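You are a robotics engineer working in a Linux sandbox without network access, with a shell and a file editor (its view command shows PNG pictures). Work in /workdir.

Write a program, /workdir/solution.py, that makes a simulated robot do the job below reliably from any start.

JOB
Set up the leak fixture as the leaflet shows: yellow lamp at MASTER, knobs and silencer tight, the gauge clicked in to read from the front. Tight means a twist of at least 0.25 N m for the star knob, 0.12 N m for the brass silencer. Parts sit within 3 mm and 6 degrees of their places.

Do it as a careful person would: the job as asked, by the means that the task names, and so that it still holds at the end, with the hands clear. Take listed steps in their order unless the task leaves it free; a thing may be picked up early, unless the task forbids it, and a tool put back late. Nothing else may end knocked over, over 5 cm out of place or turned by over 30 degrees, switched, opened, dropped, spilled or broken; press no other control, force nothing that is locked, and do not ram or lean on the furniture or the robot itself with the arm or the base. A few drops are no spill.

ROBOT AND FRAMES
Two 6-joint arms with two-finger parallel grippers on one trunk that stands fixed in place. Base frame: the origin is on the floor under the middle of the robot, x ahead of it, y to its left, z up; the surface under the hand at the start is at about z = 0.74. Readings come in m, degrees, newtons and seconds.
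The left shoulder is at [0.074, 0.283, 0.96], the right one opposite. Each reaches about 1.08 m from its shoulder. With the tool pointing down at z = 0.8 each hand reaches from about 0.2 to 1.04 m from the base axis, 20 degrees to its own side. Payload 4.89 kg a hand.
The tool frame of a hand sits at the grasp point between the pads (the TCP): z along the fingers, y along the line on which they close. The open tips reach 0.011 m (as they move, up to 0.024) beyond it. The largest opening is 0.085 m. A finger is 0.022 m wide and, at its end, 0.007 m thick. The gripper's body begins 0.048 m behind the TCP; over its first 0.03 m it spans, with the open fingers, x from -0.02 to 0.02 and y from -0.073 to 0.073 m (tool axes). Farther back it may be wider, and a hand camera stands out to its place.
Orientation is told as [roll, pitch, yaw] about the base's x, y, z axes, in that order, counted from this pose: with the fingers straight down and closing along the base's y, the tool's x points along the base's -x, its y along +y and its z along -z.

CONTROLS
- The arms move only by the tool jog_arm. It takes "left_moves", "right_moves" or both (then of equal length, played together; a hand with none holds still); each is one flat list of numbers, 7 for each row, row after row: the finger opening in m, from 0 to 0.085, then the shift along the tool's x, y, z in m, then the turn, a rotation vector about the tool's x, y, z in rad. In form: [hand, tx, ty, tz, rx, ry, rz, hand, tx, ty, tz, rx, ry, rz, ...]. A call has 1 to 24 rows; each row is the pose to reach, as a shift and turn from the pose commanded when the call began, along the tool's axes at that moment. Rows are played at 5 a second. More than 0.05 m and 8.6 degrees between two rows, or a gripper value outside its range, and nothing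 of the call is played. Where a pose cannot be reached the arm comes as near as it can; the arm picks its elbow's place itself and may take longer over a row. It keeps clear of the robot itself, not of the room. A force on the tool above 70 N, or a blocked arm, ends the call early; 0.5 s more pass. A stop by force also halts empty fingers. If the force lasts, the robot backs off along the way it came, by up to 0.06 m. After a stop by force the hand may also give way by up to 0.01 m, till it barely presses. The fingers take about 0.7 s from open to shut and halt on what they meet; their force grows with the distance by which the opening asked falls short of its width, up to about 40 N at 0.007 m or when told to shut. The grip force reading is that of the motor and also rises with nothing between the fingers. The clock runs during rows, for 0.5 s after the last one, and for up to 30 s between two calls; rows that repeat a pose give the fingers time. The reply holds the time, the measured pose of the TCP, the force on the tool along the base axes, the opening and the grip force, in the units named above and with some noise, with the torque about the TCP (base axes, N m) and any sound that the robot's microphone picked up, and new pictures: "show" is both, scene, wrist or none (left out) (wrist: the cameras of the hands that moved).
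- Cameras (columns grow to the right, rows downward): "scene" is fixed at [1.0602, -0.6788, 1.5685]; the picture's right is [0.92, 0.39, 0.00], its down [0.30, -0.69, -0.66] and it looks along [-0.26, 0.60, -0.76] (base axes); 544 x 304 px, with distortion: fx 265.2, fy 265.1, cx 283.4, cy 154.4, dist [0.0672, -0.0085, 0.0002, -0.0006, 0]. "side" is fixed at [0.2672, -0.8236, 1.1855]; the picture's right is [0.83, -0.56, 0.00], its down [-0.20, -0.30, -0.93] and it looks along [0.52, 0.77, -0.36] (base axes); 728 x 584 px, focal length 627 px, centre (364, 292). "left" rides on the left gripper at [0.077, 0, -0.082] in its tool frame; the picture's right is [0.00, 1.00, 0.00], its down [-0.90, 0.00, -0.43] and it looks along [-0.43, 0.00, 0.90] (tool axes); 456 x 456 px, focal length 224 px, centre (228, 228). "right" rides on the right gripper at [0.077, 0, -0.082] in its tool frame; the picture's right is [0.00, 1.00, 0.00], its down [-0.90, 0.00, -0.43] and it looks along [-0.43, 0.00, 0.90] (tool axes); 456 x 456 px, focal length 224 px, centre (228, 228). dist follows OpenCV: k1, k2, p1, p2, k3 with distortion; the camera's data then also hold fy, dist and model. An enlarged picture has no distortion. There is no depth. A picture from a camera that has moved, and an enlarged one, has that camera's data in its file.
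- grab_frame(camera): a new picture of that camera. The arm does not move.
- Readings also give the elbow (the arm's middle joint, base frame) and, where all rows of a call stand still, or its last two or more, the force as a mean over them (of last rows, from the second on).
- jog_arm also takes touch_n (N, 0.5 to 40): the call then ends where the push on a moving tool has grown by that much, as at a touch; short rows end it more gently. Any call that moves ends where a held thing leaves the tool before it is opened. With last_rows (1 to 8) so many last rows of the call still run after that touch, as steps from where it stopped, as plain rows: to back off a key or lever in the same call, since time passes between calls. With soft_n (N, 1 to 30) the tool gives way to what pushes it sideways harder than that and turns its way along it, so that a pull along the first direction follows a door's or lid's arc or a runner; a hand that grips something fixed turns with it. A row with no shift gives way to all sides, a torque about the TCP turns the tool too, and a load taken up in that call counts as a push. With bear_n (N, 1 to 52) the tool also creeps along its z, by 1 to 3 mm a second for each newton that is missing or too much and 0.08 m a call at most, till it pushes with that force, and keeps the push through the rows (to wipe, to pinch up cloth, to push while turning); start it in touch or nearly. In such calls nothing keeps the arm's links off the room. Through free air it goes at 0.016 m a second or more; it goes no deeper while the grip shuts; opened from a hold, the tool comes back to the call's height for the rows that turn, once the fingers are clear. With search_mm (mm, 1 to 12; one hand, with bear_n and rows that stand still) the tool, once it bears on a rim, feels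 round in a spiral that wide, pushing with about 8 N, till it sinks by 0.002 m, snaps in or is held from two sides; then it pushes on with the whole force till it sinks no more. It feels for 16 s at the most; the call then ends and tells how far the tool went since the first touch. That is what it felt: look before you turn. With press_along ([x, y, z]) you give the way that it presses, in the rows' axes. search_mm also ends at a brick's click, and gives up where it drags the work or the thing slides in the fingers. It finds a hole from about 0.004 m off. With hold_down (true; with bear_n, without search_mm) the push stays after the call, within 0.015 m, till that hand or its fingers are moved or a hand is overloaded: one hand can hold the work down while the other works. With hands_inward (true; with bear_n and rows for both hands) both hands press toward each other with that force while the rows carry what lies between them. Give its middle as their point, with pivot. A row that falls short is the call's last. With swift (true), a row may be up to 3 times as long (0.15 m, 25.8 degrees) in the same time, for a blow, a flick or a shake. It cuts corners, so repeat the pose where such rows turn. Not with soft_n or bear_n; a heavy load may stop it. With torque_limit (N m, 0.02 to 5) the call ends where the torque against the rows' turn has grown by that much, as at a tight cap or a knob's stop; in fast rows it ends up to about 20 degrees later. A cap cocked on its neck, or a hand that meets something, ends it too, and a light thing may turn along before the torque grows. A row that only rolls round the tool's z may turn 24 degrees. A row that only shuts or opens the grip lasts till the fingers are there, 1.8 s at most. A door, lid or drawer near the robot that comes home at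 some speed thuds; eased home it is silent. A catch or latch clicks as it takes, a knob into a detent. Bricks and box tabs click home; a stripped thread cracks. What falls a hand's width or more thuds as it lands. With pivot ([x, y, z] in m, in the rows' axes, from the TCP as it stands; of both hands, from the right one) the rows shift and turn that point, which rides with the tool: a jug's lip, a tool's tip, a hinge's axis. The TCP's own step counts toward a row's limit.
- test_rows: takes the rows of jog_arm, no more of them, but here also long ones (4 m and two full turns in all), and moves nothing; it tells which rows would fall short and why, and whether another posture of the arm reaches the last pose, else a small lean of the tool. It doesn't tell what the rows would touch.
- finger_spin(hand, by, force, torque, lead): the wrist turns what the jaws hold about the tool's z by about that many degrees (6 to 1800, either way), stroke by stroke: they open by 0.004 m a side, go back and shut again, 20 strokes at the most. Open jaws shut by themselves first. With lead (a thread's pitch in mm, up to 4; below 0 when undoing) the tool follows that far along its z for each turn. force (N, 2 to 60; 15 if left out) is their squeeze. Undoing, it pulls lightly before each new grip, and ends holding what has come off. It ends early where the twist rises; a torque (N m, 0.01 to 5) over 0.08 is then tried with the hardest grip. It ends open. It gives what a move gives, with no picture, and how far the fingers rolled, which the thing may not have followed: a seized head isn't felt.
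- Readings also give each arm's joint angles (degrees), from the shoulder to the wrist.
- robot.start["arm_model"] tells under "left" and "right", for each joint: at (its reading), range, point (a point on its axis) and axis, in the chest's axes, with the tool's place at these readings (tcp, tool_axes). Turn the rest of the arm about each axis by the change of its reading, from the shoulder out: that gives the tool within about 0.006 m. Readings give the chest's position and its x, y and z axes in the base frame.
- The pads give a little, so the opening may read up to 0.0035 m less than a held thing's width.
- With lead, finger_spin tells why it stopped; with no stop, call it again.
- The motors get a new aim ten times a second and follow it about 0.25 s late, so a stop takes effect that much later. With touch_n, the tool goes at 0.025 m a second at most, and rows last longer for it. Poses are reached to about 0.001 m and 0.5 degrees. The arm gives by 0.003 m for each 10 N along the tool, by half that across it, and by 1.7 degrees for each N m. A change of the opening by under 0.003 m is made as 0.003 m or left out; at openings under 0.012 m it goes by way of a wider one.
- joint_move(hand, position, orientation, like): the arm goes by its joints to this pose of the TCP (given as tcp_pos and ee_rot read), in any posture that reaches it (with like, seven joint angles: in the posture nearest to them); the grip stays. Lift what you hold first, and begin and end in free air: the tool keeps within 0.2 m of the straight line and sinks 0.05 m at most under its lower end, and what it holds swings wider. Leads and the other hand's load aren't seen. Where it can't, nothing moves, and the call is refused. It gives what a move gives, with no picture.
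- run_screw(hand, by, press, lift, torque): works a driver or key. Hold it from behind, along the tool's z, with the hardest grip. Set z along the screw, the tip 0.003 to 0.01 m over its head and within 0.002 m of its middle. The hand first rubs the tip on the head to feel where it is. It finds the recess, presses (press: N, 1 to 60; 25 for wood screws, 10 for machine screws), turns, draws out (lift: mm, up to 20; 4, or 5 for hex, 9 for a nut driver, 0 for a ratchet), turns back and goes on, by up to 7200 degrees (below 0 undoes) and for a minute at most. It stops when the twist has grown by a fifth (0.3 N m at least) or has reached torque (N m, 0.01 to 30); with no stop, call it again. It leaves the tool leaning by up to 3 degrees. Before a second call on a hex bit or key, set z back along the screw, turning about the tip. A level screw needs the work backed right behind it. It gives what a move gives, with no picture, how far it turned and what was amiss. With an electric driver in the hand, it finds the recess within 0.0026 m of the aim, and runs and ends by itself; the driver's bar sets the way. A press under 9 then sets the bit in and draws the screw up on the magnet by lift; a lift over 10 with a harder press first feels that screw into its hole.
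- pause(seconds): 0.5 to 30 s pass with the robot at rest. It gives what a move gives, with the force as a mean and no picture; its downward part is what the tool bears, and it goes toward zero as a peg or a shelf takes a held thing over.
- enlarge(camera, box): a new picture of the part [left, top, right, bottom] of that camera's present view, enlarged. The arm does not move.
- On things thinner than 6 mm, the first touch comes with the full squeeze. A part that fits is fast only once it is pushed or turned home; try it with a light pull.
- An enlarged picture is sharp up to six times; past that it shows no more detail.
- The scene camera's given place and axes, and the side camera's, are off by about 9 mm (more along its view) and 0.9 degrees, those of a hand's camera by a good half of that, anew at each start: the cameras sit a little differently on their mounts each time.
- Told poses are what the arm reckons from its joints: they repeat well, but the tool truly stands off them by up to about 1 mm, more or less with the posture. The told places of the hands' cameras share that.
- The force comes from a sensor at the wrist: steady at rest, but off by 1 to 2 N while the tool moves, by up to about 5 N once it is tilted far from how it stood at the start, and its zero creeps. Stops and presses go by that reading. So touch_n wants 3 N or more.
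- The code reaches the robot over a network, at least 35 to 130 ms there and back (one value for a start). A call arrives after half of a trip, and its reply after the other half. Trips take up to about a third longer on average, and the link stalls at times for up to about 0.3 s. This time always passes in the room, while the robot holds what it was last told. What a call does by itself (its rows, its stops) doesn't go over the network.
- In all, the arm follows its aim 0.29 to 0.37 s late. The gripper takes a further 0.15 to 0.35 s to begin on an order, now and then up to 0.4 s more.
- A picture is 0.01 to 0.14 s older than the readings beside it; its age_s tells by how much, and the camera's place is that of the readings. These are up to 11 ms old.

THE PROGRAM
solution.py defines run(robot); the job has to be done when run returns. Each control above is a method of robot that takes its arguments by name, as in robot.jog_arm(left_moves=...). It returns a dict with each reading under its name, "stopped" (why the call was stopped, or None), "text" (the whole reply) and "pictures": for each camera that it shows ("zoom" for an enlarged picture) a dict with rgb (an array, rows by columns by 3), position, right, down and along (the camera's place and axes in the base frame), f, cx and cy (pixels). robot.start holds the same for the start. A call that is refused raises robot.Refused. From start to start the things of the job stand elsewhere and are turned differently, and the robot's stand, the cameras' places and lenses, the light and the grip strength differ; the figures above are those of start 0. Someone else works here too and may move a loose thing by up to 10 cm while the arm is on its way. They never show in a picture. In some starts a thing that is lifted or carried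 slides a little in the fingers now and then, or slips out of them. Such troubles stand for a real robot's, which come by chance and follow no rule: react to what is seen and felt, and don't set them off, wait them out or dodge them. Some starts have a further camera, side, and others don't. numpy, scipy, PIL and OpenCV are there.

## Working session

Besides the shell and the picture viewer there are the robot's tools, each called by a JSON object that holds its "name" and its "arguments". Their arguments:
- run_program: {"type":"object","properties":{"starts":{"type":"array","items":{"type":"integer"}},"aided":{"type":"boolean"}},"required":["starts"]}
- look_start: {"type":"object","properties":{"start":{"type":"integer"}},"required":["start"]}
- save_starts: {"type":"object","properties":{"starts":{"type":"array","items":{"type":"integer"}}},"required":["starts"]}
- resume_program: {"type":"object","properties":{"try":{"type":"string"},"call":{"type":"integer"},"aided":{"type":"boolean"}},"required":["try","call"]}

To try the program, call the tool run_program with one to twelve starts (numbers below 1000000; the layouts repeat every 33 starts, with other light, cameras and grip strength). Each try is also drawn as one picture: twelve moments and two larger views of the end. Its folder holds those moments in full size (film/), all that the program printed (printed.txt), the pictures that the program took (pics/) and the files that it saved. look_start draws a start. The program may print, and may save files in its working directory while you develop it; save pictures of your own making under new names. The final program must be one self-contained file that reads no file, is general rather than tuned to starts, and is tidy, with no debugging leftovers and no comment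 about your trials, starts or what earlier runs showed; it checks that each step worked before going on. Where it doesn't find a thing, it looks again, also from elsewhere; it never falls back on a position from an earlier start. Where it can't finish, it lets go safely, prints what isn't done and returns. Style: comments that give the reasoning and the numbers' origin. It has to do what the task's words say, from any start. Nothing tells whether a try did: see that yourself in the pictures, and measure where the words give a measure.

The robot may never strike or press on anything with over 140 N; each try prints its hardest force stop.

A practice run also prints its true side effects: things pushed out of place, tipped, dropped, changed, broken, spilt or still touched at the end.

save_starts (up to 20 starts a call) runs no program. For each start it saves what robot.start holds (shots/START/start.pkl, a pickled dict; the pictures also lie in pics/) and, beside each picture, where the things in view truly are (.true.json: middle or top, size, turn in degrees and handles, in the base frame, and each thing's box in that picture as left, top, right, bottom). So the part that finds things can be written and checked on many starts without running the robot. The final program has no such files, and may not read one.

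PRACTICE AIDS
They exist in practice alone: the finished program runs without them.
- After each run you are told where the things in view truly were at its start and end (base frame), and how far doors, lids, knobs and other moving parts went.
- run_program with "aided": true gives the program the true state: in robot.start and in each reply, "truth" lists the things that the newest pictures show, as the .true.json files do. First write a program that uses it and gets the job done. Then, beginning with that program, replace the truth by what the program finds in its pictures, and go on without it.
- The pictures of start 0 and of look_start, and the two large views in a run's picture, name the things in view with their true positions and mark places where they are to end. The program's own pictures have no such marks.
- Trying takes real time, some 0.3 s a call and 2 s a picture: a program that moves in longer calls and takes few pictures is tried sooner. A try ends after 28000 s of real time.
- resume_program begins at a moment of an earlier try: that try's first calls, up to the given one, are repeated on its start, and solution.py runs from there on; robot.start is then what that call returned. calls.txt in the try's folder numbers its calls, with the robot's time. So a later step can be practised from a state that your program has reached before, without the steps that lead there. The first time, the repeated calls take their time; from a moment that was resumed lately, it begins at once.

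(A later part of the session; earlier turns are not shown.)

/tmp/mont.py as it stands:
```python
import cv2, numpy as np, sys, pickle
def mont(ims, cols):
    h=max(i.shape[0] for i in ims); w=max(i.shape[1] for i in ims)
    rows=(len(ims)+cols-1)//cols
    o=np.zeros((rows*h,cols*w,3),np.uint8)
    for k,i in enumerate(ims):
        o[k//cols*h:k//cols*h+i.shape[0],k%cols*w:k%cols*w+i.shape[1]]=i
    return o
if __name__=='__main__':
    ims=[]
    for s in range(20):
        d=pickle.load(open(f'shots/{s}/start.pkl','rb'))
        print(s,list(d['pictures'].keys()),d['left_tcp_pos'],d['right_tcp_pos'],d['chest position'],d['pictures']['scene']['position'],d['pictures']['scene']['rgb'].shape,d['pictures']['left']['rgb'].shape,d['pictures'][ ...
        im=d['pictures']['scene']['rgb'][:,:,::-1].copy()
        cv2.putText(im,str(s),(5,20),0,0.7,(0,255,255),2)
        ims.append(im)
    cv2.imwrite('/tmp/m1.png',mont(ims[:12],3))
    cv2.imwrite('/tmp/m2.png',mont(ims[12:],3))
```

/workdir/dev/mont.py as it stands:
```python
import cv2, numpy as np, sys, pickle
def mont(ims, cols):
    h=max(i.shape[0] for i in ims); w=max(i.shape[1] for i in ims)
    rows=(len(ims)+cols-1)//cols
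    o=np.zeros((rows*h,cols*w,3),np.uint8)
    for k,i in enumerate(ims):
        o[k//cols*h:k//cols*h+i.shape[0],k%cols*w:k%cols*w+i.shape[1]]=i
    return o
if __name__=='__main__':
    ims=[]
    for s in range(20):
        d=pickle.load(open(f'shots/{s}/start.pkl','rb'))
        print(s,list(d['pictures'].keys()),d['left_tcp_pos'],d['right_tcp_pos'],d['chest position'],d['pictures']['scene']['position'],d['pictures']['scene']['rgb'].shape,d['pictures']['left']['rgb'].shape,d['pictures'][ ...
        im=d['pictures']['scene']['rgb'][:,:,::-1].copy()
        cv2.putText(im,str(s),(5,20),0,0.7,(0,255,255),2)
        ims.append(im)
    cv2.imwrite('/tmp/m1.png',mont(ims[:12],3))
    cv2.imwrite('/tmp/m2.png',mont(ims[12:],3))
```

```bash
cd /workdir/dev; cat d_find.py e_plan.py
```

```text
# ---------------------------------------------------------------- finding things by their colours

def band(inner, outer):
    return lambda x, y: (np.hypot(x, y) >= inner) & (np.hypot(x, y) <= outer)


def frame(length, width, inner=None):
    """A rectangle, or only the rim that lies more than `inner` outside of it (10 mm wide)."""
    def inside(x, y, grow):
        return (abs(x) <= length / 2 + grow) & (abs(y) <= width / 2 + grow)
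    return lambda x, y: inside(x, y, 0) if inner is None else inside(x, y, inner + 10) & ~inside(x, y, inner)


# What each thing looks like from above: (colour, height over the bench in mm, zone, share of the zone
# that has this colour). A share below 0 stands for the part of the zone that has any other colour.
LOOKS = {
    'plate': [('bench', 22, frame(96, 426), -0.95), ('pale', 22, frame(96, 426), 0.6),
              ('bench', 10, frame(100, 430, 10), 0.8), ('gold', 22, lambda x, y: frame(22, 56)(x + 40, y - 45), 0.3)],
    'holder': [('bench', 20, frame(116, 46), -0.95), ('pale', 20, frame(116, 46), 0.6),
               ('bench', 10, frame(120, 50, 5), 0.7)],
    'bar': [('black', 12, frame(250, 22), 0.9), ('black', 7, frame(256, 28, 5), -0.9)],
    'bell': [('blue', 29, band(11, 26), 0.9), ('blue', 29, band(33, 39), -0.9)],
    'nest': [('pale', 22, band(0, 26), 0.9), ('pale', 18, band(35, 41), -0.85)],
    'ring': [('red', 14, band(25, 29.5), 0.7), ('red', 14, band(0, 18), -0.95)],
    'knob': [('red', 21, band(0, 15), 0.95), ('red', 21, band(25, 31), -0.9)],
    'yellow lamp': [('gold', 20, band(14, 19), 0.7), ('pale', 25, band(4, 11), 0.7), ('gold', 15, band(27, 33), -0.9)],
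    'black lamp': [('black', 22, band(15, 19), 0.6), ('pale', 25, band(4, 11), 0.7), ('black', 15, band(27, 33), -0.8)],
    'gauge': [('pale', 45, band(0, 16), 0.8), ('black', 35, band(19, 25), 0.3), ('pale', 40, band(20, 24), -0.6)],
    'silencer': [('gold', 24, band(0, 8), 0.7), ('gold', 24, band(24, 30), -0.9)],
}
YAWS = {'plate': range(-12, 13, 2), 'holder': range(0, 180, 10), 'bar': range(0, 180, 4)}


def likeness(views, name, area):
    """How well the thing's looks fit at each cell of the area (0 to about 1), and at which yaw."""
    layers = [[sum(view.from_above(view.colour(which), BENCH + height * MM, area) for view in views)
               for which in (colour, 'any')] for colour, height, _, _ in LOOKS[name]]
    reach = {'plate': 120, 'bar': 74, 'holder': 42}.get(name, 21)
    x, y = np.mgrid[-reach:reach + 1, -reach:reach + 1] * CELL / MM
    scores, yaws = [], YAWS.get(name, [0])
    for yaw in yaws:
        cos, sin = np.cos(np.radians(yaw)), np.sin(np.radians(yaw))
        score = 1
        for (_, _, zone, share), (coloured, seen) in zip(LOOKS[name], layers):
            kernel = np.float32(zone(x * cos + y * sin, y * cos - x * sin))
            hits = (coloured if share > 0 else seen - coloured) / np.maximum(seen, 0.5)
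            hits, seen = (cv2.filter2D(image, -1, kernel / kernel.sum(), borderType=cv2.BORDER_CONSTANT)
                          for image in (hits, np.minimum(seen, 1)))
            ratio = hits / np.maximum(seen, 0.7) / abs(share)
            score = score * np.minimum(ratio, 0.8 + 0.2 * ratio)
        scores.append(score)
    return np.max(scores, 0), np.array(yaws)[np.argmax(scores, 0)]


def area_round(point, radius):
    (top, bottom), (left, right) = cells([point[:2] - radius, point[:2] + radius])
    return np.s_[top:bottom + 1, left:right + 1]


def paint(image, points, value, grow=0.0):
    """Fills the cells under a convex body, and `grow` beyond it."""
    corners = cv2.convexHull(np.int32((points[:, 1::-1] - MAP_CORNER[::-1]) / CELL * 8))
    cv2.fillConvexPoly(image, corners, value, shift=3)
    if grow:
        cv2.polylines(image, [corners], True, value, int(2 * grow / CELL), shift=3)


def widened(image, radius):
    size = 2 * int(round(radius / CELL)) + 1
    return cv2.dilate(image, cv2.getStructuringElement(cv2.MORPH_ELLIPSE, (size, size)))


class Thing:
    def __init__(self, name, pose):
        self.name, self.pose, self.loose = name, pose, name in KINDS

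    def pieces(self):
        return [apply(self.pose, piece) for _, pieces in SHAPES[self.name] for piece in pieces]

    def points(self):
        return np.concatenate(self.pieces())

    def middle(self):
        return apply(self.pose, [0, 0, KINDS[self.name].height * MM / 2])


class Bench:
    """Where everything is: the plate, the parts, and the heights of whatever else stands on the bench."""

    MARGINS = (2 * MM, 5 * MM, 9 * MM, 14 * MM)

    def __init__(self, views, plate):
        self.plate, self.things = [apply(plate, piece) for piece in PLATE_BODY], []
        # A column is solid up to the first level at which some camera sees the green bench through it.
        levels = np.array([2, 7, 13, 21, 31, 44, 60, 80, 105, 135, 170, 215, 270]) * MM
        self.clutter, solid = np.zeros(MAP_SIZE, np.float32), np.ones(MAP_SIZE, bool)
        greens = [cv2.erode(view.colour('bench'), np.ones((2, 2))) for view in views]
        for level, above in zip(levels, levels[1:]):
            for view, green in zip(views, greens):
                solid &= view.from_above(green, BENCH + level, WHOLE_MAP) < 0.9
            self.clutter[solid] = above
        top = np.zeros(MAP_SIZE, np.uint8)
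        cv2.fillConvexPoly(top, cv2.convexHull(cv2.findNonZero(
            cv2.erode(np.uint8(self.clutter == 0), np.ones((15, 15))))), 1)
        self.clutter *= widened(top, 0.014)
        self.explain(self.plate[0], 0)
        self.open = (top > 0) & (widened(self.clutter, 0.012) < 0.13)  # not the box, the bin or the leaflet

    def explain(self, points, level):
        """Takes a known thing, with the strip of bench that it hides, out of the clutter."""
        cap = np.ones(MAP_SIZE, np.float32)
        paint(cap, points, level, 0.014)
        np.minimum(self.clutter, cap, out=self.clutter)

    def search(self, views, name, area=WHOLE_MAP, but=None):
        """The likeliest place for one more thing of this name, and how likely it is."""
        free = np.uint8(self.open)
        for piece in self.plate[:2]:
            paint(free, piece, 0, 4 * MM)
        for thing in self.things:
            if thing is not but and not (thing.name == 'holder' and name in ('gauge', 'silencer')):
                paint(free, thing.points(), 0, 0.015 if thing.name == name else 4 * MM)
        score, yaws = likeness(views, name, area)
        score *= free[area]
        row, column = np.unravel_index(score.argmax(), score.shape)
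        level = KINDS[name].levels[0] * MM if name in KINDS else 0
        place = cell_place(row + area[0].start, column + area[1].start)
        return shift(*place, BENCH + level) @ turn('z', yaws[row, column]), score[row, column]

    def add(self, name, pose):
        self.things.append(Thing(name, pose))
        points = apply(pose, disc(18, 0)) if name == 'silencer' else self.things[-1].points()  # it may be lying
        self.explain(points, pose[2, 3] - BENCH if name == 'ring' else 0)

    def heights(self, without=None):
        """Height maps of all but one part, widened by each of the margins."""
        pieces = self.plate + [piece for thing in self.things if thing is not without for piece in thing.pieces()]
        heights = np.full(MAP_SIZE, BENCH, np.float32)
        for piece in sorted(pieces, key=lambda piece: piece[:, 2].max()):
            paint(heights, piece, piece[:, 2].max())
        return [widened(np.maximum(heights, self.clutter + BENCH), margin) for margin in self.MARGINS]

    def free_spot(self, part):
        """The roomiest place within easy reach of both hands."""
        taken = np.uint8(self.heights(part)[0] > BENCH + 3 * MM)
        if part.name == 'bar':
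            taken = cv2.dilate(taken, np.ones((1, int(0.23 / CELL))))
        room = cv2.distanceTransform(1 - taken, cv2.DIST_L2, 5) * CELL
        x, y = MAP_CORNER[:, None, None] + CELL * np.indices(MAP_SIZE)
        score = np.minimum(room, 0.1) - 0.15 * np.hypot(x - 0.66, y)
        score[(x < 0.52) | (np.hypot(x - 0.06, abs(y) + 0.42) > 0.87)] = -1
        return shift(*cell_place(*np.unravel_index(score.argmax(), MAP_SIZE)), BENCH)


# ---------------------------------------------------------------- measuring a part in a close-up

def lying(place, yaw, kind):
    """The pose of a part that lies on its side with its middle over the place."""
    return shift(*place[:2], BENCH + kind.width * MM / 2) @ turn('z', yaw) @ turn('y', 90) @ shift(z=-kind.height * MM / 2)


def best_fit(view, name, guesses, spread, reach=0.006):
    """Fits from each guess, and the best of them once more."""
    pose, _ = max((fit_pose([view], SHAPES[name], guess, spread, reach) for guess in guesses), key=lambda fit: fit[1])
    return fit_pose([view], SHAPES[name], pose, spread, reach / 2)


def spun(pose, kind):
    """A six-cornered outline is only found from a guess that is turned nearly right."""
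    return [pose @ turn('z', yaw) for yaw in ((0, 20, 40) if kind.corners == 6 else [0])]


def resting_pose(view, part):
    """How a loose part stands or lies near where it is thought to be, and the share of its outline found."""
    kind, (x, y, _) = KINDS[part.name], part.middle()
    yaw = yaw_of(part.pose) if part.name == 'bar' else 0
    guesses = [pose for level in kind.levels for pose in spun(shift(x, y, BENCH + level * MM) @ turn('z', yaw), kind)]
    pose, share = best_fit(view, part.name, guesses, (5, 5, 0, 0, 0, 10 * bool(kind.corners)))
    if share < 0.7 and part.name not in ('ring', 'bar'):
        guesses = [lying((x, y), yaw, kind) for yaw in range(0, 360, 30)]
        fallen, fallen_share = best_fit(view, part.name, guesses, (0, 8, 8, 20, 0, 0), 0.01)
        if kind.corners:
            _, fallen_share = best_fit(view, part.name, spun(fallen, kind), (0, 1, 1, 2, 0, 10), 0.003)
        if fallen_share > share + 0.1:
            return fallen, fallen_share
    return (with_dial(view, pose) if part.name == 'gauge' else pose), share


def with_dial(view, pose):
    """The gauge's pose turned to its dial. The red needle rests on 0, 135 degrees to the left of the top."""
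    rays = np.stack([disc(radius, 42, corners=360) for radius in np.arange(7, 15, 0.5)])
    redness = sample(view.layer('red'), view.project(apply(pose, rays))).mean(0)
    return pose @ turn('z', np.argmax(sum(np.roll(redness, k) for k in range(-2, 3))) - 135)

# ---------------------------------------------------------------- choosing grips

GAP = 10 * MM  # how much wider than the part the fingers open
SPINS = np.arange(0, 360, 6)
SPUN = np.stack([turn('z', spin) for spin in SPINS])

Hold = namedtuple('Hold', 'pose width cost')  # the hand's pose in the part's frame
Leg = namedtuple('Leg', 'cost arm grip width stop')


def holds(name, upright=True):
    """The ways to hold a part; each may also be spun about the part's axis."""
    kind, found = KINDS[name], []

    def add(frame, point, tilt, aside, width, cost):
        pose = frame @ hand_pose(np.array(point) * MM, 0, tilt) @ shift(x=-aside * MM, z=-tip_depth(width * MM))
        found.append(Hold(pose, width * MM, cost))

    # A tilted hand reaches farther. Its pads (22 mm wide) are set off towards their low corner, where
    # they cover more of the part. The soft ring goes oval between the pads, so it is held by its wall.
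    tilts = {'ring': (0, 8, -8, 15, -15), 'bar': (0, 15, -15, 25, -25, -35, -45)}
    places = {'ring': [(0, 27), (0, -27)], 'bar': [(x, 0) for x in (0, 30, -30, 60, -60)]}
    for tilt in tilts.get(name, (0, 10, -10, 20, -20, 30, -30, -40)):
        aside = np.clip(0.3 * tilt, -6, 6)
        for x, y in places.get(name, [(0, 0)]):
            z = kind.floor + (11 - abs(aside)) * abs(np.sin(np.radians(tilt)))
            add(np.eye(4), (x, y, z), tilt, aside, kind.width, abs(tilt) / (5 if name == 'ring' else 15) + abs(x) / 20)
    if not upright:
        # Gripped half way between top and side, a part can be stood up with the hand staying above the bench.
        for tilt in (37, 45, -45, -53):
            add(np.eye(4), (0, 0, kind.floor + 3.5), tilt, 0, kind.width, 3)
        if name == 'silencer':  # end to end, to get it away from a wall
            add(shift(z=kind.height * MM / 2) @ turn('x', 90), (0, 0, -7), 0, 0, kind.height, 3)
            for tilt in (20, -20):
                add(shift(z=kind.height * MM / 2) @ turn('x', 90), (0, 0, -7), 0, 0, kind.height, 3)
    return found


@cache
def hand_points(*openings):
    """Points all over the gripper at these openings. All but the fingers count 3 mm longer, to keep clear."""
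    points = []
    for opening in openings:
        for number, block in enumerate(hand_blocks(opening)):
            block = block + [0, 0, 0 if number in (4, 5, 7, 8) else 3 * MM]
            for a, b in combinations(block, 2):
                points.append(np.linspace(a, b, int(np.linalg.norm(b - a) / 0.009) + 2))
    points = np.concatenate(points)
    size = np.where(points[:, 2:] > -0.03, 0.002, 0.009)
    return points[np.unique(np.rint(points / size) + 1000 * (size > 0.002), axis=0, return_index=True)[1]]


def hand_costs(arm, frame, hold, maps, lift=0.04):
    """For each spin, how awkward the hold is on a part at this frame: infinite where it can't be done."""
    poses = frame @ SPUN @ hold.pose
    stretch, roll = arm.posture(raised(poses, lift))
    costs = hold.cost + np.abs(roll) / 180 + np.maximum(stretch - 0.785, 0) / 0.015
    usable = ((stretch < arm.STRETCH) & (np.abs(roll) < arm.ROLL - 4) & (poses[:, 1, 3] * arm.sign > -0.25)
              & (poses[:, 2, 2] < -0.55) & (np.abs(poses[:, 2, 1]) < 0.2))
    costs[~usable] = np.inf
    points = hand_points(hold.width, hold.width + GAP) @ poses[usable, :3, :3].transpose(0, 2, 1) + poses[usable, None, :3, 3]
    under = cells(points)
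    for heights, cost in zip(maps, (np.inf, 4, 1.5, 0.7)):
        costs[usable] += np.where((heights[under] > points[..., 2]).any(1), cost, 0)
    return costs


def sweep(costs, degrees):
    """The worst cost met in a clockwise turn by so many degrees from each spin."""
    return np.max([np.roll(costs, k) for k in range(degrees // 6 + 1)], 0)


def seat_costs(arm, name, place, hold, maps):
    """As hand_costs, for the part going into its place on the plate."""
    entry = KINDS[name].entry * MM
    if name in THREADS:  # it is turned on by 60 degrees before the hand lets go
        return sweep(hand_costs(arm, raised(arm.plate @ place, entry), hold, maps, 0.02), 60)
    if name == 'ring':  # the inner finger stops on the collar
        return hand_costs(arm, raised(arm.plate @ place, entry), hold, maps, 0.015)
    return hand_costs(arm, arm.plate @ place, hold, maps, entry + 0.008)


def turn_costs(name, final):
    """What it costs to set a part down turned by each spin against the frame of its place."""
    if name == 'bar':
        return np.where(SPINS % 180 == 0, 0, np.inf)
    return np.abs(wrap(SPINS)) / 20 + 3 * (SPINS > 0) if name == 'gauge' and final else np.zeros(len(SPINS))


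def plan(bench, part, place, arms):
    """The first leg of the easiest way to the place: straight there (stop is None), or by way of a stop on
    the bench, where the other hand takes over or a fallen part is gripped anew."""
    maps, spot, upright = bench.heights(part), bench.free_spot(part), lean_of(part.pose) < 30
    stops = [None, spot @ turn('z', 90)]
    if not upright:
        stops += [lying(spot[:3, 3], yaw, KINDS[part.name]) for yaw in range(0, 360, 90)]
    ways = [(arm, hold) for arm in arms for hold in holds(part.name, upright)]
    tables = [np.array([seat_costs(arm, part.name, place, hold, maps) if frame is None else
                        hand_costs(arm, frame, hold, maps) for arm, hold in ways]) for frame in stops + [part.pose]]
    index = np.arange(len(SPINS))
    legs = [Leg(0, None, None, None, None)]
    for table in tables[1:]:
        options = []
        for stop, there, rest in zip(stops, tables, legs):
            total = (table + turn_costs(part.name, False))[:, :, None] + there[:, None, :]
            total += turn_costs(part.name, stop is None)[index - index[:, None]]
            way, spin, _ = np.unravel_index(total.argmin(), total.shape)
            arm, hold = ways[way]
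            options.append(Leg(total.min() + 6 + rest.cost, arm, SPUN[spin] @ hold.pose, hold.width, stop))
        legs.append(min(options, key=lambda leg: leg.cost))
    return legs[-1]


def plan_turning(bench, part, place, arms):
    """The arm, hold, first spin and length of the longest stroke with which a seated part can be turned."""
    maps, options = bench.heights(part), []
    for arm in arms:
        for hold in holds(part.name):
            costs = hand_costs(arm, arm.plate @ place, hold, maps)
            for degrees in range(12, 241, 12):
                worst = sweep(costs, degrees)
                options.append((worst.min() + 900 / degrees, arm, hold, SPINS[worst.argmin()], degrees))
    cost, *best = min(options, key=lambda option: option[0])
    if cost == np.inf:
        raise Trouble('there is no room to turn it')
    return best
```

```bash
cd /workdir/dev; cat x_common.py x5.py x4.py off.py t4.py t9.py m.py
```

```text
MOUNT0={'right':np.array([0.06,-3.1,4.65,-3.56,8.94,-0.45])*MM,'left':np.array([-4.12,-8.04,7.02,-1.17,0.31,-3.15])*MM}
PL=shift(.8902,-.0503,.762)
def arms(robot):
    A=[Arm(robot,'left',(0.06,0.42,0.96)),Arm(robot,'right',(0.06,-0.42,0.96))]
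    for a in A: a.mount=MOUNT0[a.side]
    return A
def park(a):
    a.move(raised(a.pose,max(0,0.93-a.pose[2,3])),hand_pose((0.6,0.45*a.sign,1.0),0))
def hold(width,floor,mid,tilt,x=0,y=0):
    tip=floor+11*abs(np.sin(np.radians(tilt)))
    d=(mid-tip)/np.cos(np.radians(tilt))
    return hand_pose(np.array([x,y,mid])*MM,0,tilt)@shift(z=d*MM-tip_depth(width*MM))
def st(a,txt=''):
    r=a.reply
    print(f"{txt} t={r['t']} p={np.round(a.pose[:3,3]*1000,1)} yaw={yaw_of(a.pose):.1f} w={a.width*1000:.1f} gf={r[a.side+'_grip_force']} F={a.force} M={a.moment} stop={(r['stopped'] or '')[:90]}", {k:v for k,v in r.items() if 'sound' in k or 'hear' in k or 'mic' in k})
def locate(a,name,guess,rad=0.04,spread=(5,5,0,0,0,0)):
    v=a.close_up(guess[:3,3]+[0,0,.015],rad)
    P,sh=fit_pose([v],SHAPES[name],guess,spread,.005)
    print('located',name,np.round(P[:3,3]*1000,2),round(yaw_of(P),1),round(sh,2))
    return P
def inhand(a,name,H,rad=0.045):
    g=a.pose@inv(H)
    v=a.close_up(g[:3,3]+[0,0,.015],rad)
    P,sh=fit_pose([v],SHAPES[name],g,(3,3,3,5,5,0),.004)
    d=untwist(inv(g)@P)
    print('inhand',name,np.round(d[:3]*1000,2),np.round(np.degrees(d[3:]),1),round(sh,2))
    return inv(P)@a.pose
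def pick(a,name,guess,yaw,H,width,squeeze=7,pre=14,spread=(5,5,0,0,0,0),rad=.04):
    g=guess@turn('z',yaw)
    a.grip=min(WIDE,(width+pre)*MM)
    a.move(raised(a.pose,max(0,0.90-a.pose[2,3])),raised(g@H,0.11),rest=2)
    P=locate(a,name,g,rad,spread)
    a.move(raised(P@H,0.035)); a.settle(raised(P@H,0.035))
    a.touch(P@H,6); st(a,'at grasp')
    H=inv(P)@a.pose
    a.set_grip((width-squeeze)*MM); st(a,'closed')
    a.move(raised(a.pose,0.05),rest=3); st(a,'lifted')
    return H
def place(a,name,H,goal,clear=0.02,over=0.004,force=5):
    a.move(raised(a.pose,max(0,0.90-a.pose[2,3])),raised(goal@H,max(0.05,0.90-(goal@H)[2,3])),raised(goal@H,clear),rest=2); a.settle(raised(goal@H,clear)); st(a,'hover')
    inhand(a,name,H)
    a.touch(raised(goal@H,-over),force); st(a,'down')
    print('   part z above goal',round(((a.pose@inv(H))[2,3]-goal[2,3])*1000,2))
def release(a,by=0.012):
    a.set_grip(a.width+by); st(a,'open')
    a.move(raised(a.pose,0.06),rest=2)
def tr(a,name):
    print([(t['centre'],t['yaw'],t['tilt']) for t in a.reply.get('truth',[]) if t['name']==name])
def run(robot):
    A=[Arm(robot,'left',(0.06,0.42,0.96)),Arm(robot,'right',(0.06,-0.42,0.96))]
    V={a:[View(robot.start['pictures'][a.side],a)] for a in A}
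    for a in A:
        a.grip=WIDE; a.move(hand_pose((0.60,0.45*a.sign,1.06),0),rest=2); V[a].append(a.picture())
    for a in A:
        for x,y,z,yaw in ((.64,.12,1.05,0),(.82,.14,1.02,0),(.90,.42,1.02,0)):
            a.move(hand_pose((x,y*a.sign,z),yaw*a.sign),rest=2,step=.045); V[a].append(a.picture())
        views=V[A[0]]+V[A[1]]
        if a is A[0]:
            s,y=likeness(views,'plate',WHOLE_MAP); i=np.unravel_index(s.argmax(),s.shape)
            g=shift(*cell_place(*i),.762)@turn('z',y[i]); print('plate',g[:3,3],y[i],s[i])
        near=[]
        for x,y,z,yaw,tilt in ((-10,190,170,-95,0),(0,140,110,-20,15),(-10,60,130,85,0),(0,40,100,-10,20)):
            a.move(g@hand_pose(np.array([x,y*a.sign,z])*MM,yaw*a.sign,tilt),rest=2,step=.045); near.append(a.picture())
        def place(x):
            a.mount=x[4:]; return g@twist([*x[:3],0,0,x[3]])
        x,sh=fit_edges(V[a]+near,PLATE,place,[.01,.01,.001,.02]+[.005]*3+[.01]*3,.012)
        print(a.side,np.round(place(x)[:3,3],5),np.round(x*1000,2),sh)
        a.move(raised(a.pose,.05),hand_pose((0.6,0.45*a.sign,1.0),0),step=.045)
def snd(a): 
    t=[l for l in a.reply['text'].split('\n') if not l.startswith(('left_','right_','chest','t:'))]
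    if t: print('    ',t)
def strokes(a,axis,H,mid,span,width,pitch,goal_t):
    # axis: pose of part (upright); H hold
    tot=0; z=0
    for k in range(20):
        y0=mid+span/2
        fast=tot<800
        step=20 if fast else 8
        n=int(np.ceil(span/step))
        a.grip=(width-5)*MM
        P=lambda y,z:axis@shift(z=z)@turn('z',y)@H
        poses=[P(y0,z)]*2+[P(y0-span*t,z-pitch*MM*span*t/360) for t in np.arange(1,n+1)/n]
        s=a.play(poses,torque_limit=0.25,**({'swift':True} if fast else {}))
        d=y0-yaw_of(a.pose@inv(H)); tot+=d; z-=pitch*MM*d/360
        st(a,f'stroke {k} tot {tot:.0f}'); snd(a)
        if s:
            for j in range(6):
                y=yaw_of(a.pose@inv(H))
                a.play([P(y-1.5,z),P(y-3,z),P(y-3,z),P(y-3,z)]); st(a,'creep'); snd(a)
                if abs(a.moment[2])>goal_t: break
            a.set_grip((width+10)*MM); st(a,'open')
            return
        y=yaw_of(a.pose@inv(H))
        a.grip=(width+9)*MM
        n=int(np.ceil(span/22))
        a.play([P(y,z)]*2+[P(y+(y0-y)*t,z) for t in np.arange(1,n+1)/n]+[P(y0,z)],swift=True); st(a,'   back')
def run(robot):
    L,R=arms(robot)
    H=hold(37,9,17,20)
    R.grip=.05
    g=shift(.927,-.342,.74)@turn('z',15)
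    R.move(raised(R.pose,.04),raised(g@H,.11),raised(g@H,.03)); R.settle(raised(g@H,.03)); R.touch(g@H); R.set_grip(.030); st(R,'closed')
    goal=PL@shift(0,-112*MM,.067)
    G=goal@turn('z',17+60)@H
    R.move(raised(R.pose,.13),raised(G,.04),raised(G,.015)); R.settle(raised(G,.015)); R.touch(G,4); st(R,'on stud')
    ax=goal.copy(); ax[2,3]=(R.pose@inv(H))[2,3]; print(ax[2,3])
    strokes(R,ax,H,17,120,37,1.25,0.4)
    R.move(raised(R.pose,.06)); park(R)
    print([t for t in R.robot.grab_frame(camera='side').get('truth') if t['name']=='star knob'])
    H=pick(L,'gauge',shift(.809,.294,.746),-39,hold(42,23,32,0),42,squeeze=9); inhand(L,'gauge',H)
    goal=PL@shift(0,175*MM,.022)@turn('z',-90)
    L.move(raised(L.pose,.06),raised(goal@H,.06),rest=2); L.close_up(goal[:3,3],.04)
    place(L,'gauge',H,goal,clear=.01,over=.02); inhand(L,'gauge',H); snd(L)
    for f in (10,18,26,34):
        L.play([L.pose]*6,bear_n=f); st(L,f'bear {f}'); snd(L); print('   base',(L.pose@inv(H))[2,3])
        if 'click' in L.reply['text']: break
    L.move(L.pose,rest=2); st(L)
    L.touch(raised(L.pose,.006),6); st(L,'pull'); snd(L); L.move(raised(L.pose,-.001))
    L.move(shift(*goal[:3,3])@turn('z',8)@shift(*-goal[:3,3])@L.pose,rest=3); st(L,'swivel')
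    release(L); L.close_up(goal[:3,3]+[0,0,.02],.04); tr(L,'pressure gauge')
    L.grip=WIDE
    for y in (0,-90):
        L.move(hand_pose((.91,.20,.87),y,10),rest=2); L.close_up((.91,.185,.75),.04)
"""offline helpers"""
import json,glob,os,sys,pickle,types
for f in ('a_core','b_see','c_shapes','d_find','e_plan'): exec(open('/workdir/dev/'+f+'.py').read())
from mont import mont
class FakeArm:
    def __init__(s,side,mount=None): s.side=side; s.mount=np.zeros(6) if mount is None else np.array(mount); s.width=0.085
def load(f,arm,width=0.085):
    d=json.load(open(f[:-4]+'.json')); d={k:(np.array(v) if isinstance(v,list) else v) for k,v in d.items()}
    d['rgb']=cv2.imread(f)[:,:,::-1].copy()
    arm.width=width; arm.pose=np.eye(4); v=View(d,arm); v.hand=v.told@inv(CAMERA); v.id=os.path.basename(f)[:-4]
    return v
def loadrun(D,arms):
    V={};arm=None
    for f in sorted(glob.glob(D+'/pics/*.png')):
        b=os.path.basename(f)
        if b.startswith('000') or 'scene' in b or 'side' in b: continue
        if 'left' in b: arm='left'
        if 'right' in b: arm='right'
        V[int(b[:3])]=load(f,arms[arm])
    return V
def draw(v,items,text='',scale=1):
    im=np.uint8(v.rgb[:,:,::-1]).copy()
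    e=cv2.Canny(v.unhidden()*255,50,100)>0; im[e]=(255,255,0)
    im=cv2.resize(im,None,fx=scale,fy=scale,interpolation=cv2.INTER_CUBIC)
    for pose,shape in items:
        for ch,P,N in outline(v,pose,shape):
            for a in v.project(apply(pose,P))*scale-.5: cv2.circle(im,tuple(np.round(a*8).astype(int)),7,(255,0,255),-1,cv2.LINE_AA,3)
    cv2.putText(im,getattr(v,'id','')+' '+text,(3,14),0,.45,(0,255,255))
    return im

def loadall(D,arms):
    V={'left':[],'right':[]}
    for f in sorted(glob.glob(D+'/pics/*.png')):
        for s in V:
            if s in os.path.basename(f): V[s].append(load(f,arms[s]))
    return V
def truth(k):
    T={}
    for f in glob.glob(f'/workdir/shots/{k%33}/pics/*.true.json'):
        for t in json.load(open(f))['things']: T[(t['name'],tuple(t['centre']))]=t
    return list(T.values())
from off import *
import time
np.set_printoptions(suppress=True,linewidth=200)
ims=[]; M={}
for k,g in ((3,shift(.95,-.008,.762)@turn('z',2)),(5,shift(.89,-.004,.762)),(9,shift(.888,-.048,.762)),(15,shift(.89,-.104,.762))):
    arms={s:FakeArm(s) for s in('left','right')}
    V=loadall(f'../runs/013_start{k}',arms)
    for s,a in arms.items():
        def place(x):
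            a.mount=x[3:]; return g@twist([*x[:2],0,0,0,x[2]])
        t=time.time()
        x,sh=fit_edges(V[s][1:],PLATE,place,[.01,.01,.02]+[.005]*3+[.01]*3,.02)
        P=place(x); print(k,s,np.round(P[:3,3]*1000,2),round(yaw_of(P),2),np.round(x[3:]*1000,2),round(sh,2),round(fit_edges.glare,2),round(time.time()-t,1))
        M[k,s]=(x[3:],P)
        # independent check: finger tips
        for v in V[s]: v.layers.pop('hand',None)
        v=V[s][1]; v.layers['hand']=np.ones((456,456),np.uint8)
        tip=11
        F=[('dark',[box((-11,11),(42.5*q,49.5*q),(tip-60,tip)) for q in(-1,1)])]
        v.layers['hand'][330:]=0
        Q,sh=fit_pose([v],F,v.hand,(3,3,3,0,0,0),.003); print('     fingers',np.round(untwist(inv(v.hand)@Q)[:3]*1000,2),round(sh,2),round(fit_edges.glare,2))
        ims+= [draw(V[s][-3],[(P,PLATE)]),draw(v,[(Q,F)])]
pickle.dump(M,open('/tmp/M.pkl','wb'))
cv2.imwrite('/tmp/a.png',mont(ims[:12],4))
from off import *
import time
np.set_printoptions(suppress=True,linewidth=200,precision=3)
M=pickle.load(open('/tmp/M.pkl','rb'))
def mkarm(s,k):
    a=Arm.__new__(Arm); a.side=s; a.sign=1 if s=='left' else -1; a.base=np.array([.06,.42*a.sign,.96]); a.mount,a.plate=M[k,s]; return a
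ims=[]
for k in (3,5,9,15):
    arms={s:mkarm(s,k) for s in('left','right')}
    V=loadall(f'../runs/013_start{k}',arms); V=V['left']+V['right']; T=truth(k); print('START',k)
    t=time.time(); B=Bench(V,arms['left'].plate); print('bench',time.time()-t)
    for n in ('bar','bell','bell','ring','ring','knob','knob','yellow lamp','black lamp','holder','nest','nest','gauge','silencer'):
        P,s=B.search(V,n); B.add(n,P); P2,s2=B.search(V,n) if n not in('bar','holder') else (P,0)
        d,nm=min((np.hypot(*(P[:2,3]-q['centre'][:2]))*1000,q['name']) for q in T)
        print('  ',n,round(float(s),2),nm,round(d),'next',round(float(s2),2),P2[:2,3])
    H=B.heights()[0]; ims.append(cv2.applyColorMap(np.uint8(np.clip(np.sqrt((H-BENCH).clip(0)/.27)*255,0,255)),cv2.COLORMAP_JET)[::-1,::-1]*(.5+.5*B.open[::-1,::-1,None]))
    for n,y,z in STEPS:
        place=shift(0,y*MM,z*MM)@turn('z',90*(n=='bar'))
        part=max((q for q in B.things if q.name==n and q.loose),key=lambda q:q.pose[1,3]*y)
        if k==15 and n=='silencer': part.pose=lying((.911,.133),0,KINDS[n])
        for j in range(4):
            t=time.time(); leg=plan(B,part,place,list(arms.values()))
            g=part.pose@leg.grip
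            print('  ',n,y,f'cost {leg.cost:.1f}',leg.arm.side,'yaw',round(yaw_of(g)),'lean',round(180-lean_of(g)),'w',leg.width,'via' if leg.stop is not None else '',round(time.time()-t,1))
            if leg.stop is None: break
            part.pose=leg.stop; print('     ',leg.stop[:3,3],lean_of(leg.stop))
        part.pose=leg.arm.plate@place; part.loose=False
        if n in THREADS or n=='gauge':
            a,h,s,d=plan_turning(B,part,place,list(arms.values())); print('      turning',a.side,round(180-lean_of(h.pose)),s,d)
cv2.imwrite('/tmp/a.png',mont([np.uint8(i) for i in ims],2))
#!/usr/bin/env python3
"""m.py out cols [-r] [-s scale] files..."""
import sys,cv2,os
sys.path.insert(0,'/workdir/dev')
from mont import mont
a=sys.argv[1:]; out=a.pop(0); cols=int(a.pop(0)); rot=False; sc=1
while a[0].startswith('-'):
    o=a.pop(0)
    if o=='-r': rot=True
    if o=='-s': sc=float(a.pop(0))
ims=[]
for f in a:
    i=cv2.imread(f)
    if rot: i=cv2.rotate(i,cv2.ROTATE_180)
    if sc!=1: i=cv2.resize(i,None,fx=sc,fy=sc,interpolation=cv2.INTER_AREA if sc<1 else cv2.INTER_CUBIC)
    cv2.putText(i,os.path.basename(f)[:-4][:24],(3,14),0,0.45,(0,255,255),1)
    ims.append(i)
cv2.imwrite(out,mont(ims,cols))
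```

View /workdir/start0/pics/000_scene.png

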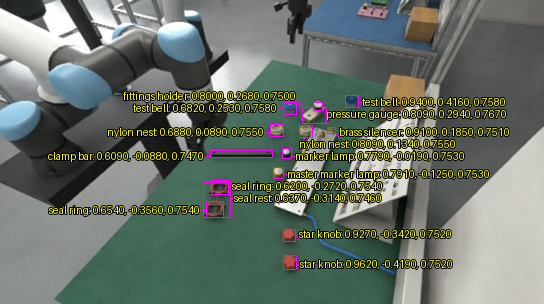

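```bash
cd /workdir; ls runs runs/013_start9/pics shots/9/pics; cat runs/012_start0/printed.txt | tail -60 | cut -c1-260; cd dev; ./m.py /tmp/b.png 5 -s 0.8 ../runs/013_start9/pics/*left.png ../runs/013_start9/pics/*right.png
```

```text
runs:
002_start0
003_start0
004_start0
005_start0
006_start0
007_start0
008_start0
009_start0
010_start0
011_start0
012_start0
013_start15
013_start3
013_start5
013_start9

runs/013_start9/pics:
000_left.json
000_left.png
000_right.json
000_right.png
000_scene.json
000_scene.png
000_side.json
000_side.png
002_left.json
002_left.png
004_right.json
004_right.png
007_left.json
007_left.png
009_left.json
009_left.png
011_left.json
011_left.png
014_left.json
014_left.png
016_left.json
016_left.png
019_left.json
019_left.png
021_left.json
021_left.png
025_right.json
025_right.png
028_right.json
028_right.png
030_right.json
030_right.png
033_right.json
033_right.png
035_right.json
035_right.png
038_right.json
038_right.png
040_right.json
040_right.png

shots/9/pics:
000_left.json
000_left.png
000_left.true.json
000_right.json
000_right.png
000_right.true.json
000_scene.json
000_scene.png
000_scene.true.json
000_side.json
000_side.png
000_side.true.json
stroke 8 tot 1080 t=347.3 p=[ 884.9 -156.6  866.4] yaw=-42.9 w=36.4 gf=18.8 F=[ 0.4  4.5 -0.5] M=[0.06 0.14 0.06] stop= {}
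     ["right joints allow a turn about the tool's z of: [120.0, -230.0]"]
   back t=349.8 p=[ 888.4 -169.6  867. ] yaw=77.2 w=46.3 gf=0.1 F=[-0.1 -0.2  0.2] M=[-0.01  0.01  0.03] stop= {}
stroke 9 tot 1200 t=353.9 p=[ 884.7 -156.5  866.3] yaw=-43.1 w=36.0 gf=17.9 F=[-4.5  2.2  1.8] M=[0.24 0.1  0.02] stop= {}
     ["right joints allow a turn about the tool's z of: [120.0, -230.0]"]
   back t=356.5 p=[ 890.2 -169.2  865.6] yaw=77.0 w=46.1 gf=0.0 F=[ 0.3 -0.6  0.7] M=[0.02 0.07 0.02] stop= {}
stroke 10 tot 1320 t=360.6 p=[ 884.6 -156.5  865.6] yaw=-43.2 w=35.6 gf=19.2 F=[-1.4  4.2 -0.8] M=[0.24 0.15 0.06] stop= {}
     ["right joints allow a turn about the tool's z of: [120.0, -230.0]"]
   back t=363.1 p=[ 889.8 -170.5  865.7] yaw=77.1 w=46.1 gf=0.1 F=[ 0.3 -0.2  0.1] M=[0.01 0.06 0.03] stop= {}
stroke 11 tot 1440 t=367.3 p=[ 885.2 -157.2  864.6] yaw=-43.3 w=36.4 gf=19.2 F=[ 0.2  4.6 -0.4] M=[0.12 0.12 0.04] stop= {}
     ["right joints allow a turn about the tool's z of: [120.0, -230.0]"]
   back t=369.8 p=[ 888.8 -169.4  865.5] yaw=77.0 w=46.3 gf=0.0 F=[-0.2 -0.5  0.4] M=[0.04 0.   0.01] stop= {}
stroke 12 tot 1560 t=374.1 p=[ 885.7 -157.5  864.6] yaw=-43.0 w=36.0 gf=18.4 F=[-1.6  2.9 -0.8] M=[0.1  0.03 0.06] stop= {}
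     ["right joints allow a turn about the tool's z of: [120.0, -230.0]"]
   back t=376.6 p=[ 889.4 -168.9  864.6] yaw=77.1 w=46.1 gf=0.1 F=[ 0.2 -0.2  0.1] M=[-0.01  0.05  0.02] stop= {}
stroke 13 tot 1626 t=380.0 p=[ 883.8 -162.7  864.7] yaw=11.7 w=35.6 gf=18.5 F=[-0.3  0.5 -0.7] M=[ 0.16  0.07 -0.03] stop=stopped in row 11 (right hand): the torque grew by the amount asked; the commanded pose is {}
     ["right joints allow a turn about the tool's z of: [180.0, -170.0]", 'stopped in row 11 (right hand): the torque grew by the amount asked; the commanded pose is now the measured one']
creep t=381.5 p=[ 883.8 -162.5  864.7] yaw=9.2 w=35.6 gf=19.1 F=[-0.74  2.48 -0.5 ] M=[0.09 0.08 0.11] stop= {}
     ["right joints allow a turn about the tool's z of: [170.0, -170.0]"]
creep t=383.1 p=[ 883.7 -162.2  864.7] yaw=6.6 w=35.6 gf=19.0 F=[-1.33  4.5  -0.18] M=[0.32 0.14 0.14] stop= {}
     ["right joints allow a turn about the tool's z of: [170.0, -170.0]"]
creep t=384.6 p=[ 883.8 -161.9  864.5] yaw=3.5 w=35.6 gf=19.0 F=[-2.33  5.09  1.7 ] M=[0.28 0.17 0.17] stop= {}
     ["right joints allow a turn about the tool's z of: [170.0, -180.0]"]
creep t=386.1 p=[ 883.7 -161.5  864.5] yaw=0.6 w=35.6 gf=19.0 F=[-2.17  5.27  1.71] M=[0.27 0.19 0.19] stop= {}
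     ["right joints allow a turn about the tool's z of: [160.0, -180.0]"]
creep t=387.7 p=[ 883.6 -161.3  864.4] yaw=-2.2 w=35.6 gf=19.1 F=[0.14 8.93 1.16] M=[0.32 0.16 0.24] stop= {}
     ["right joints allow a turn about the tool's z of: [160.0, -180.0]"]
creep t=389.2 p=[ 883.7 -161.1  864.4] yaw=-5.1 w=35.6 gf=18.5 F=[-0.66 11.1  -0.69] M=[0.18 0.09 0.28] stop= {}
     ["right joints allow a turn about the tool's z of: [160.0, -190.0]"]
open t=391.6 p=[ 883.7 -161.   864.4] yaw=-5.1 w=46.8 gf=0.1 F=[ 0.84  0.2  -0.82] M=[0.08 0.08 0.01] stop= {}
[{'name': 'star knob', 'centre': [0.89, -0.162, 0.841], 'size': [0.037, 0.037, 0.024], 'yaw': 130.0, 'tilt': 0, 'foot_top_z': [0.829, 0.853]}, {'name': 'star knob', 'centre': [0.962, -0.419, 0.752], 'size': [0.037, 0.037, 0.024], 'yaw': -118.0, 'tilt': 0, 'foo
located gauge [809.46 293.62 746.  ] -39.0 1.0
at grasp t=404.8 p=[809.7 293.8 791.4] yaw=-39.0 w=55.6 gf=0.0 F=[0.3 0.3 0.4] M=[-0.03  0.06  0.04] stop= {}
closed t=406.5 p=[809.7 293.7 791.4] yaw=-39.0 w=42.0 gf=31.9 F=[0.06 0.42 0.45] M=[-0.02  0.03  0.02] stop= {}
lifted t=408.3 p=[809.6 293.8 841.6] yaw=-39.0 w=42.0 gf=31.7 F=[-0.24  0.28 -0.26] M=[-0.07  0.   -0.01] stop= {}
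inhand gauge [0.06 0.59 0.42] [ 0.7 -0.5 -0. ] 1.0
hover t=416.0 p=[891.4 124.  839.4] yaw=-90.0 w=42.0 gf=32.3 F=[ 0.08  0.47 -0.22] M=[-0.09  0.03  0.03] stop= {}
inhand gauge [-0.11  0.62  0.46] [ 0.7 -0.6  0. ] 1.0
down t=418.1 p=[890.2 124.7 827.1] yaw=-90.0 w=42.0 gf=31.8 F=[-1.6 -0.5 -1.1] M=[-0.01  0.05  0.01] stop=stopped in row 7 (left hand): the force on the tool changed by as much as was asked; the c {}
   part z above goal -2.3
inhand gauge [-0.16  0.26  0.73] [ 0.7 -0.5 -0. ] 1.0
     ["left joints allow a turn about the tool's z of: [90.0, -250.0]", "stopped in row 7 (left hand): the force on the tool changed by as much as was asked; the commanded pose now lies on the row's line, as far along as the tool got"]
bear 10 t=420.1 p=[890.1 124.3 816.4] yaw=-90.0 w=42.0 gf=32.0 F=[-1.41 -0.06  5.74] M=[0.05 0.18 0.  ] stop= {}
     ["left joints allow a turn about the tool's z of: [90.0, -250.0]"]
   base 0.7709995580738822
bear 18 t=422.0 p=[890.1 124.2 816.2] yaw=-90.0 w=42.0 gf=32.0 F=[-3.62  0.71 16.06] M=[0.03 0.21 0.01] stop= {}
     ["left joints allow a turn about the tool's z of: [90.0, -250.0]"]
   base 0.7707992038307956
bear 26 t=423.9 p=[890.1 124.2 815.5] yaw=-90.0 w=42.0 gf=32.0 F=[-8.11  1.11 23.65] M=[0.07 0.27 0.02] stop= {'heard': 'snap'}
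     ["left joints allow a turn about the tool's z of: [90.0, -250.0]", 'heard: snap']
   base 0.7700992038307956
bear 34 t=426.6 p=[890.1 123.6 808.3] yaw=-90.0 w=41.6 gf=38.0 F=[-11.31   1.96  27.94] M=[-0.02  0.31  0.  ] stop= {}
     ["left joints allow a turn about the tool's z of: [90.0, -250.0]"]
   base 0.7628991261859596
 t=427.9 p=[890.1 123.6 808.3] yaw=-90.0 w=41.6 gf=38.1 F=[-11.94   2.3   29.26] M=[0.01 0.27 0.  ] stop= {}
pull t=429.4 p=[890.1 123.6 808.3] yaw=-90.0 w=41.6 gf=38.0 F=[-9.4  1.7 19.2] M=[-0.04  0.16  0.  ] stop= {}
     ["left joints allow a turn about the tool's z of: [90.0, -250.0]"]
swivel t=432.3 p=[890.4 124.  807.7] yaw=-82.4 w=41.6 gf=38.0 F=[-9.39  1.9  20.56] M=[ 0.05  0.2  -0.06] stop= {}
open t=434.7 p=[890.3 124.  807.7] yaw=-82.4 w=54.0 gf=0.1 F=[0.24 0.3  0.62] M=[-0.02  0.07  0.  ] stop= {}
[([0.89, 0.125, 0.791], -84.0, 0)]
```

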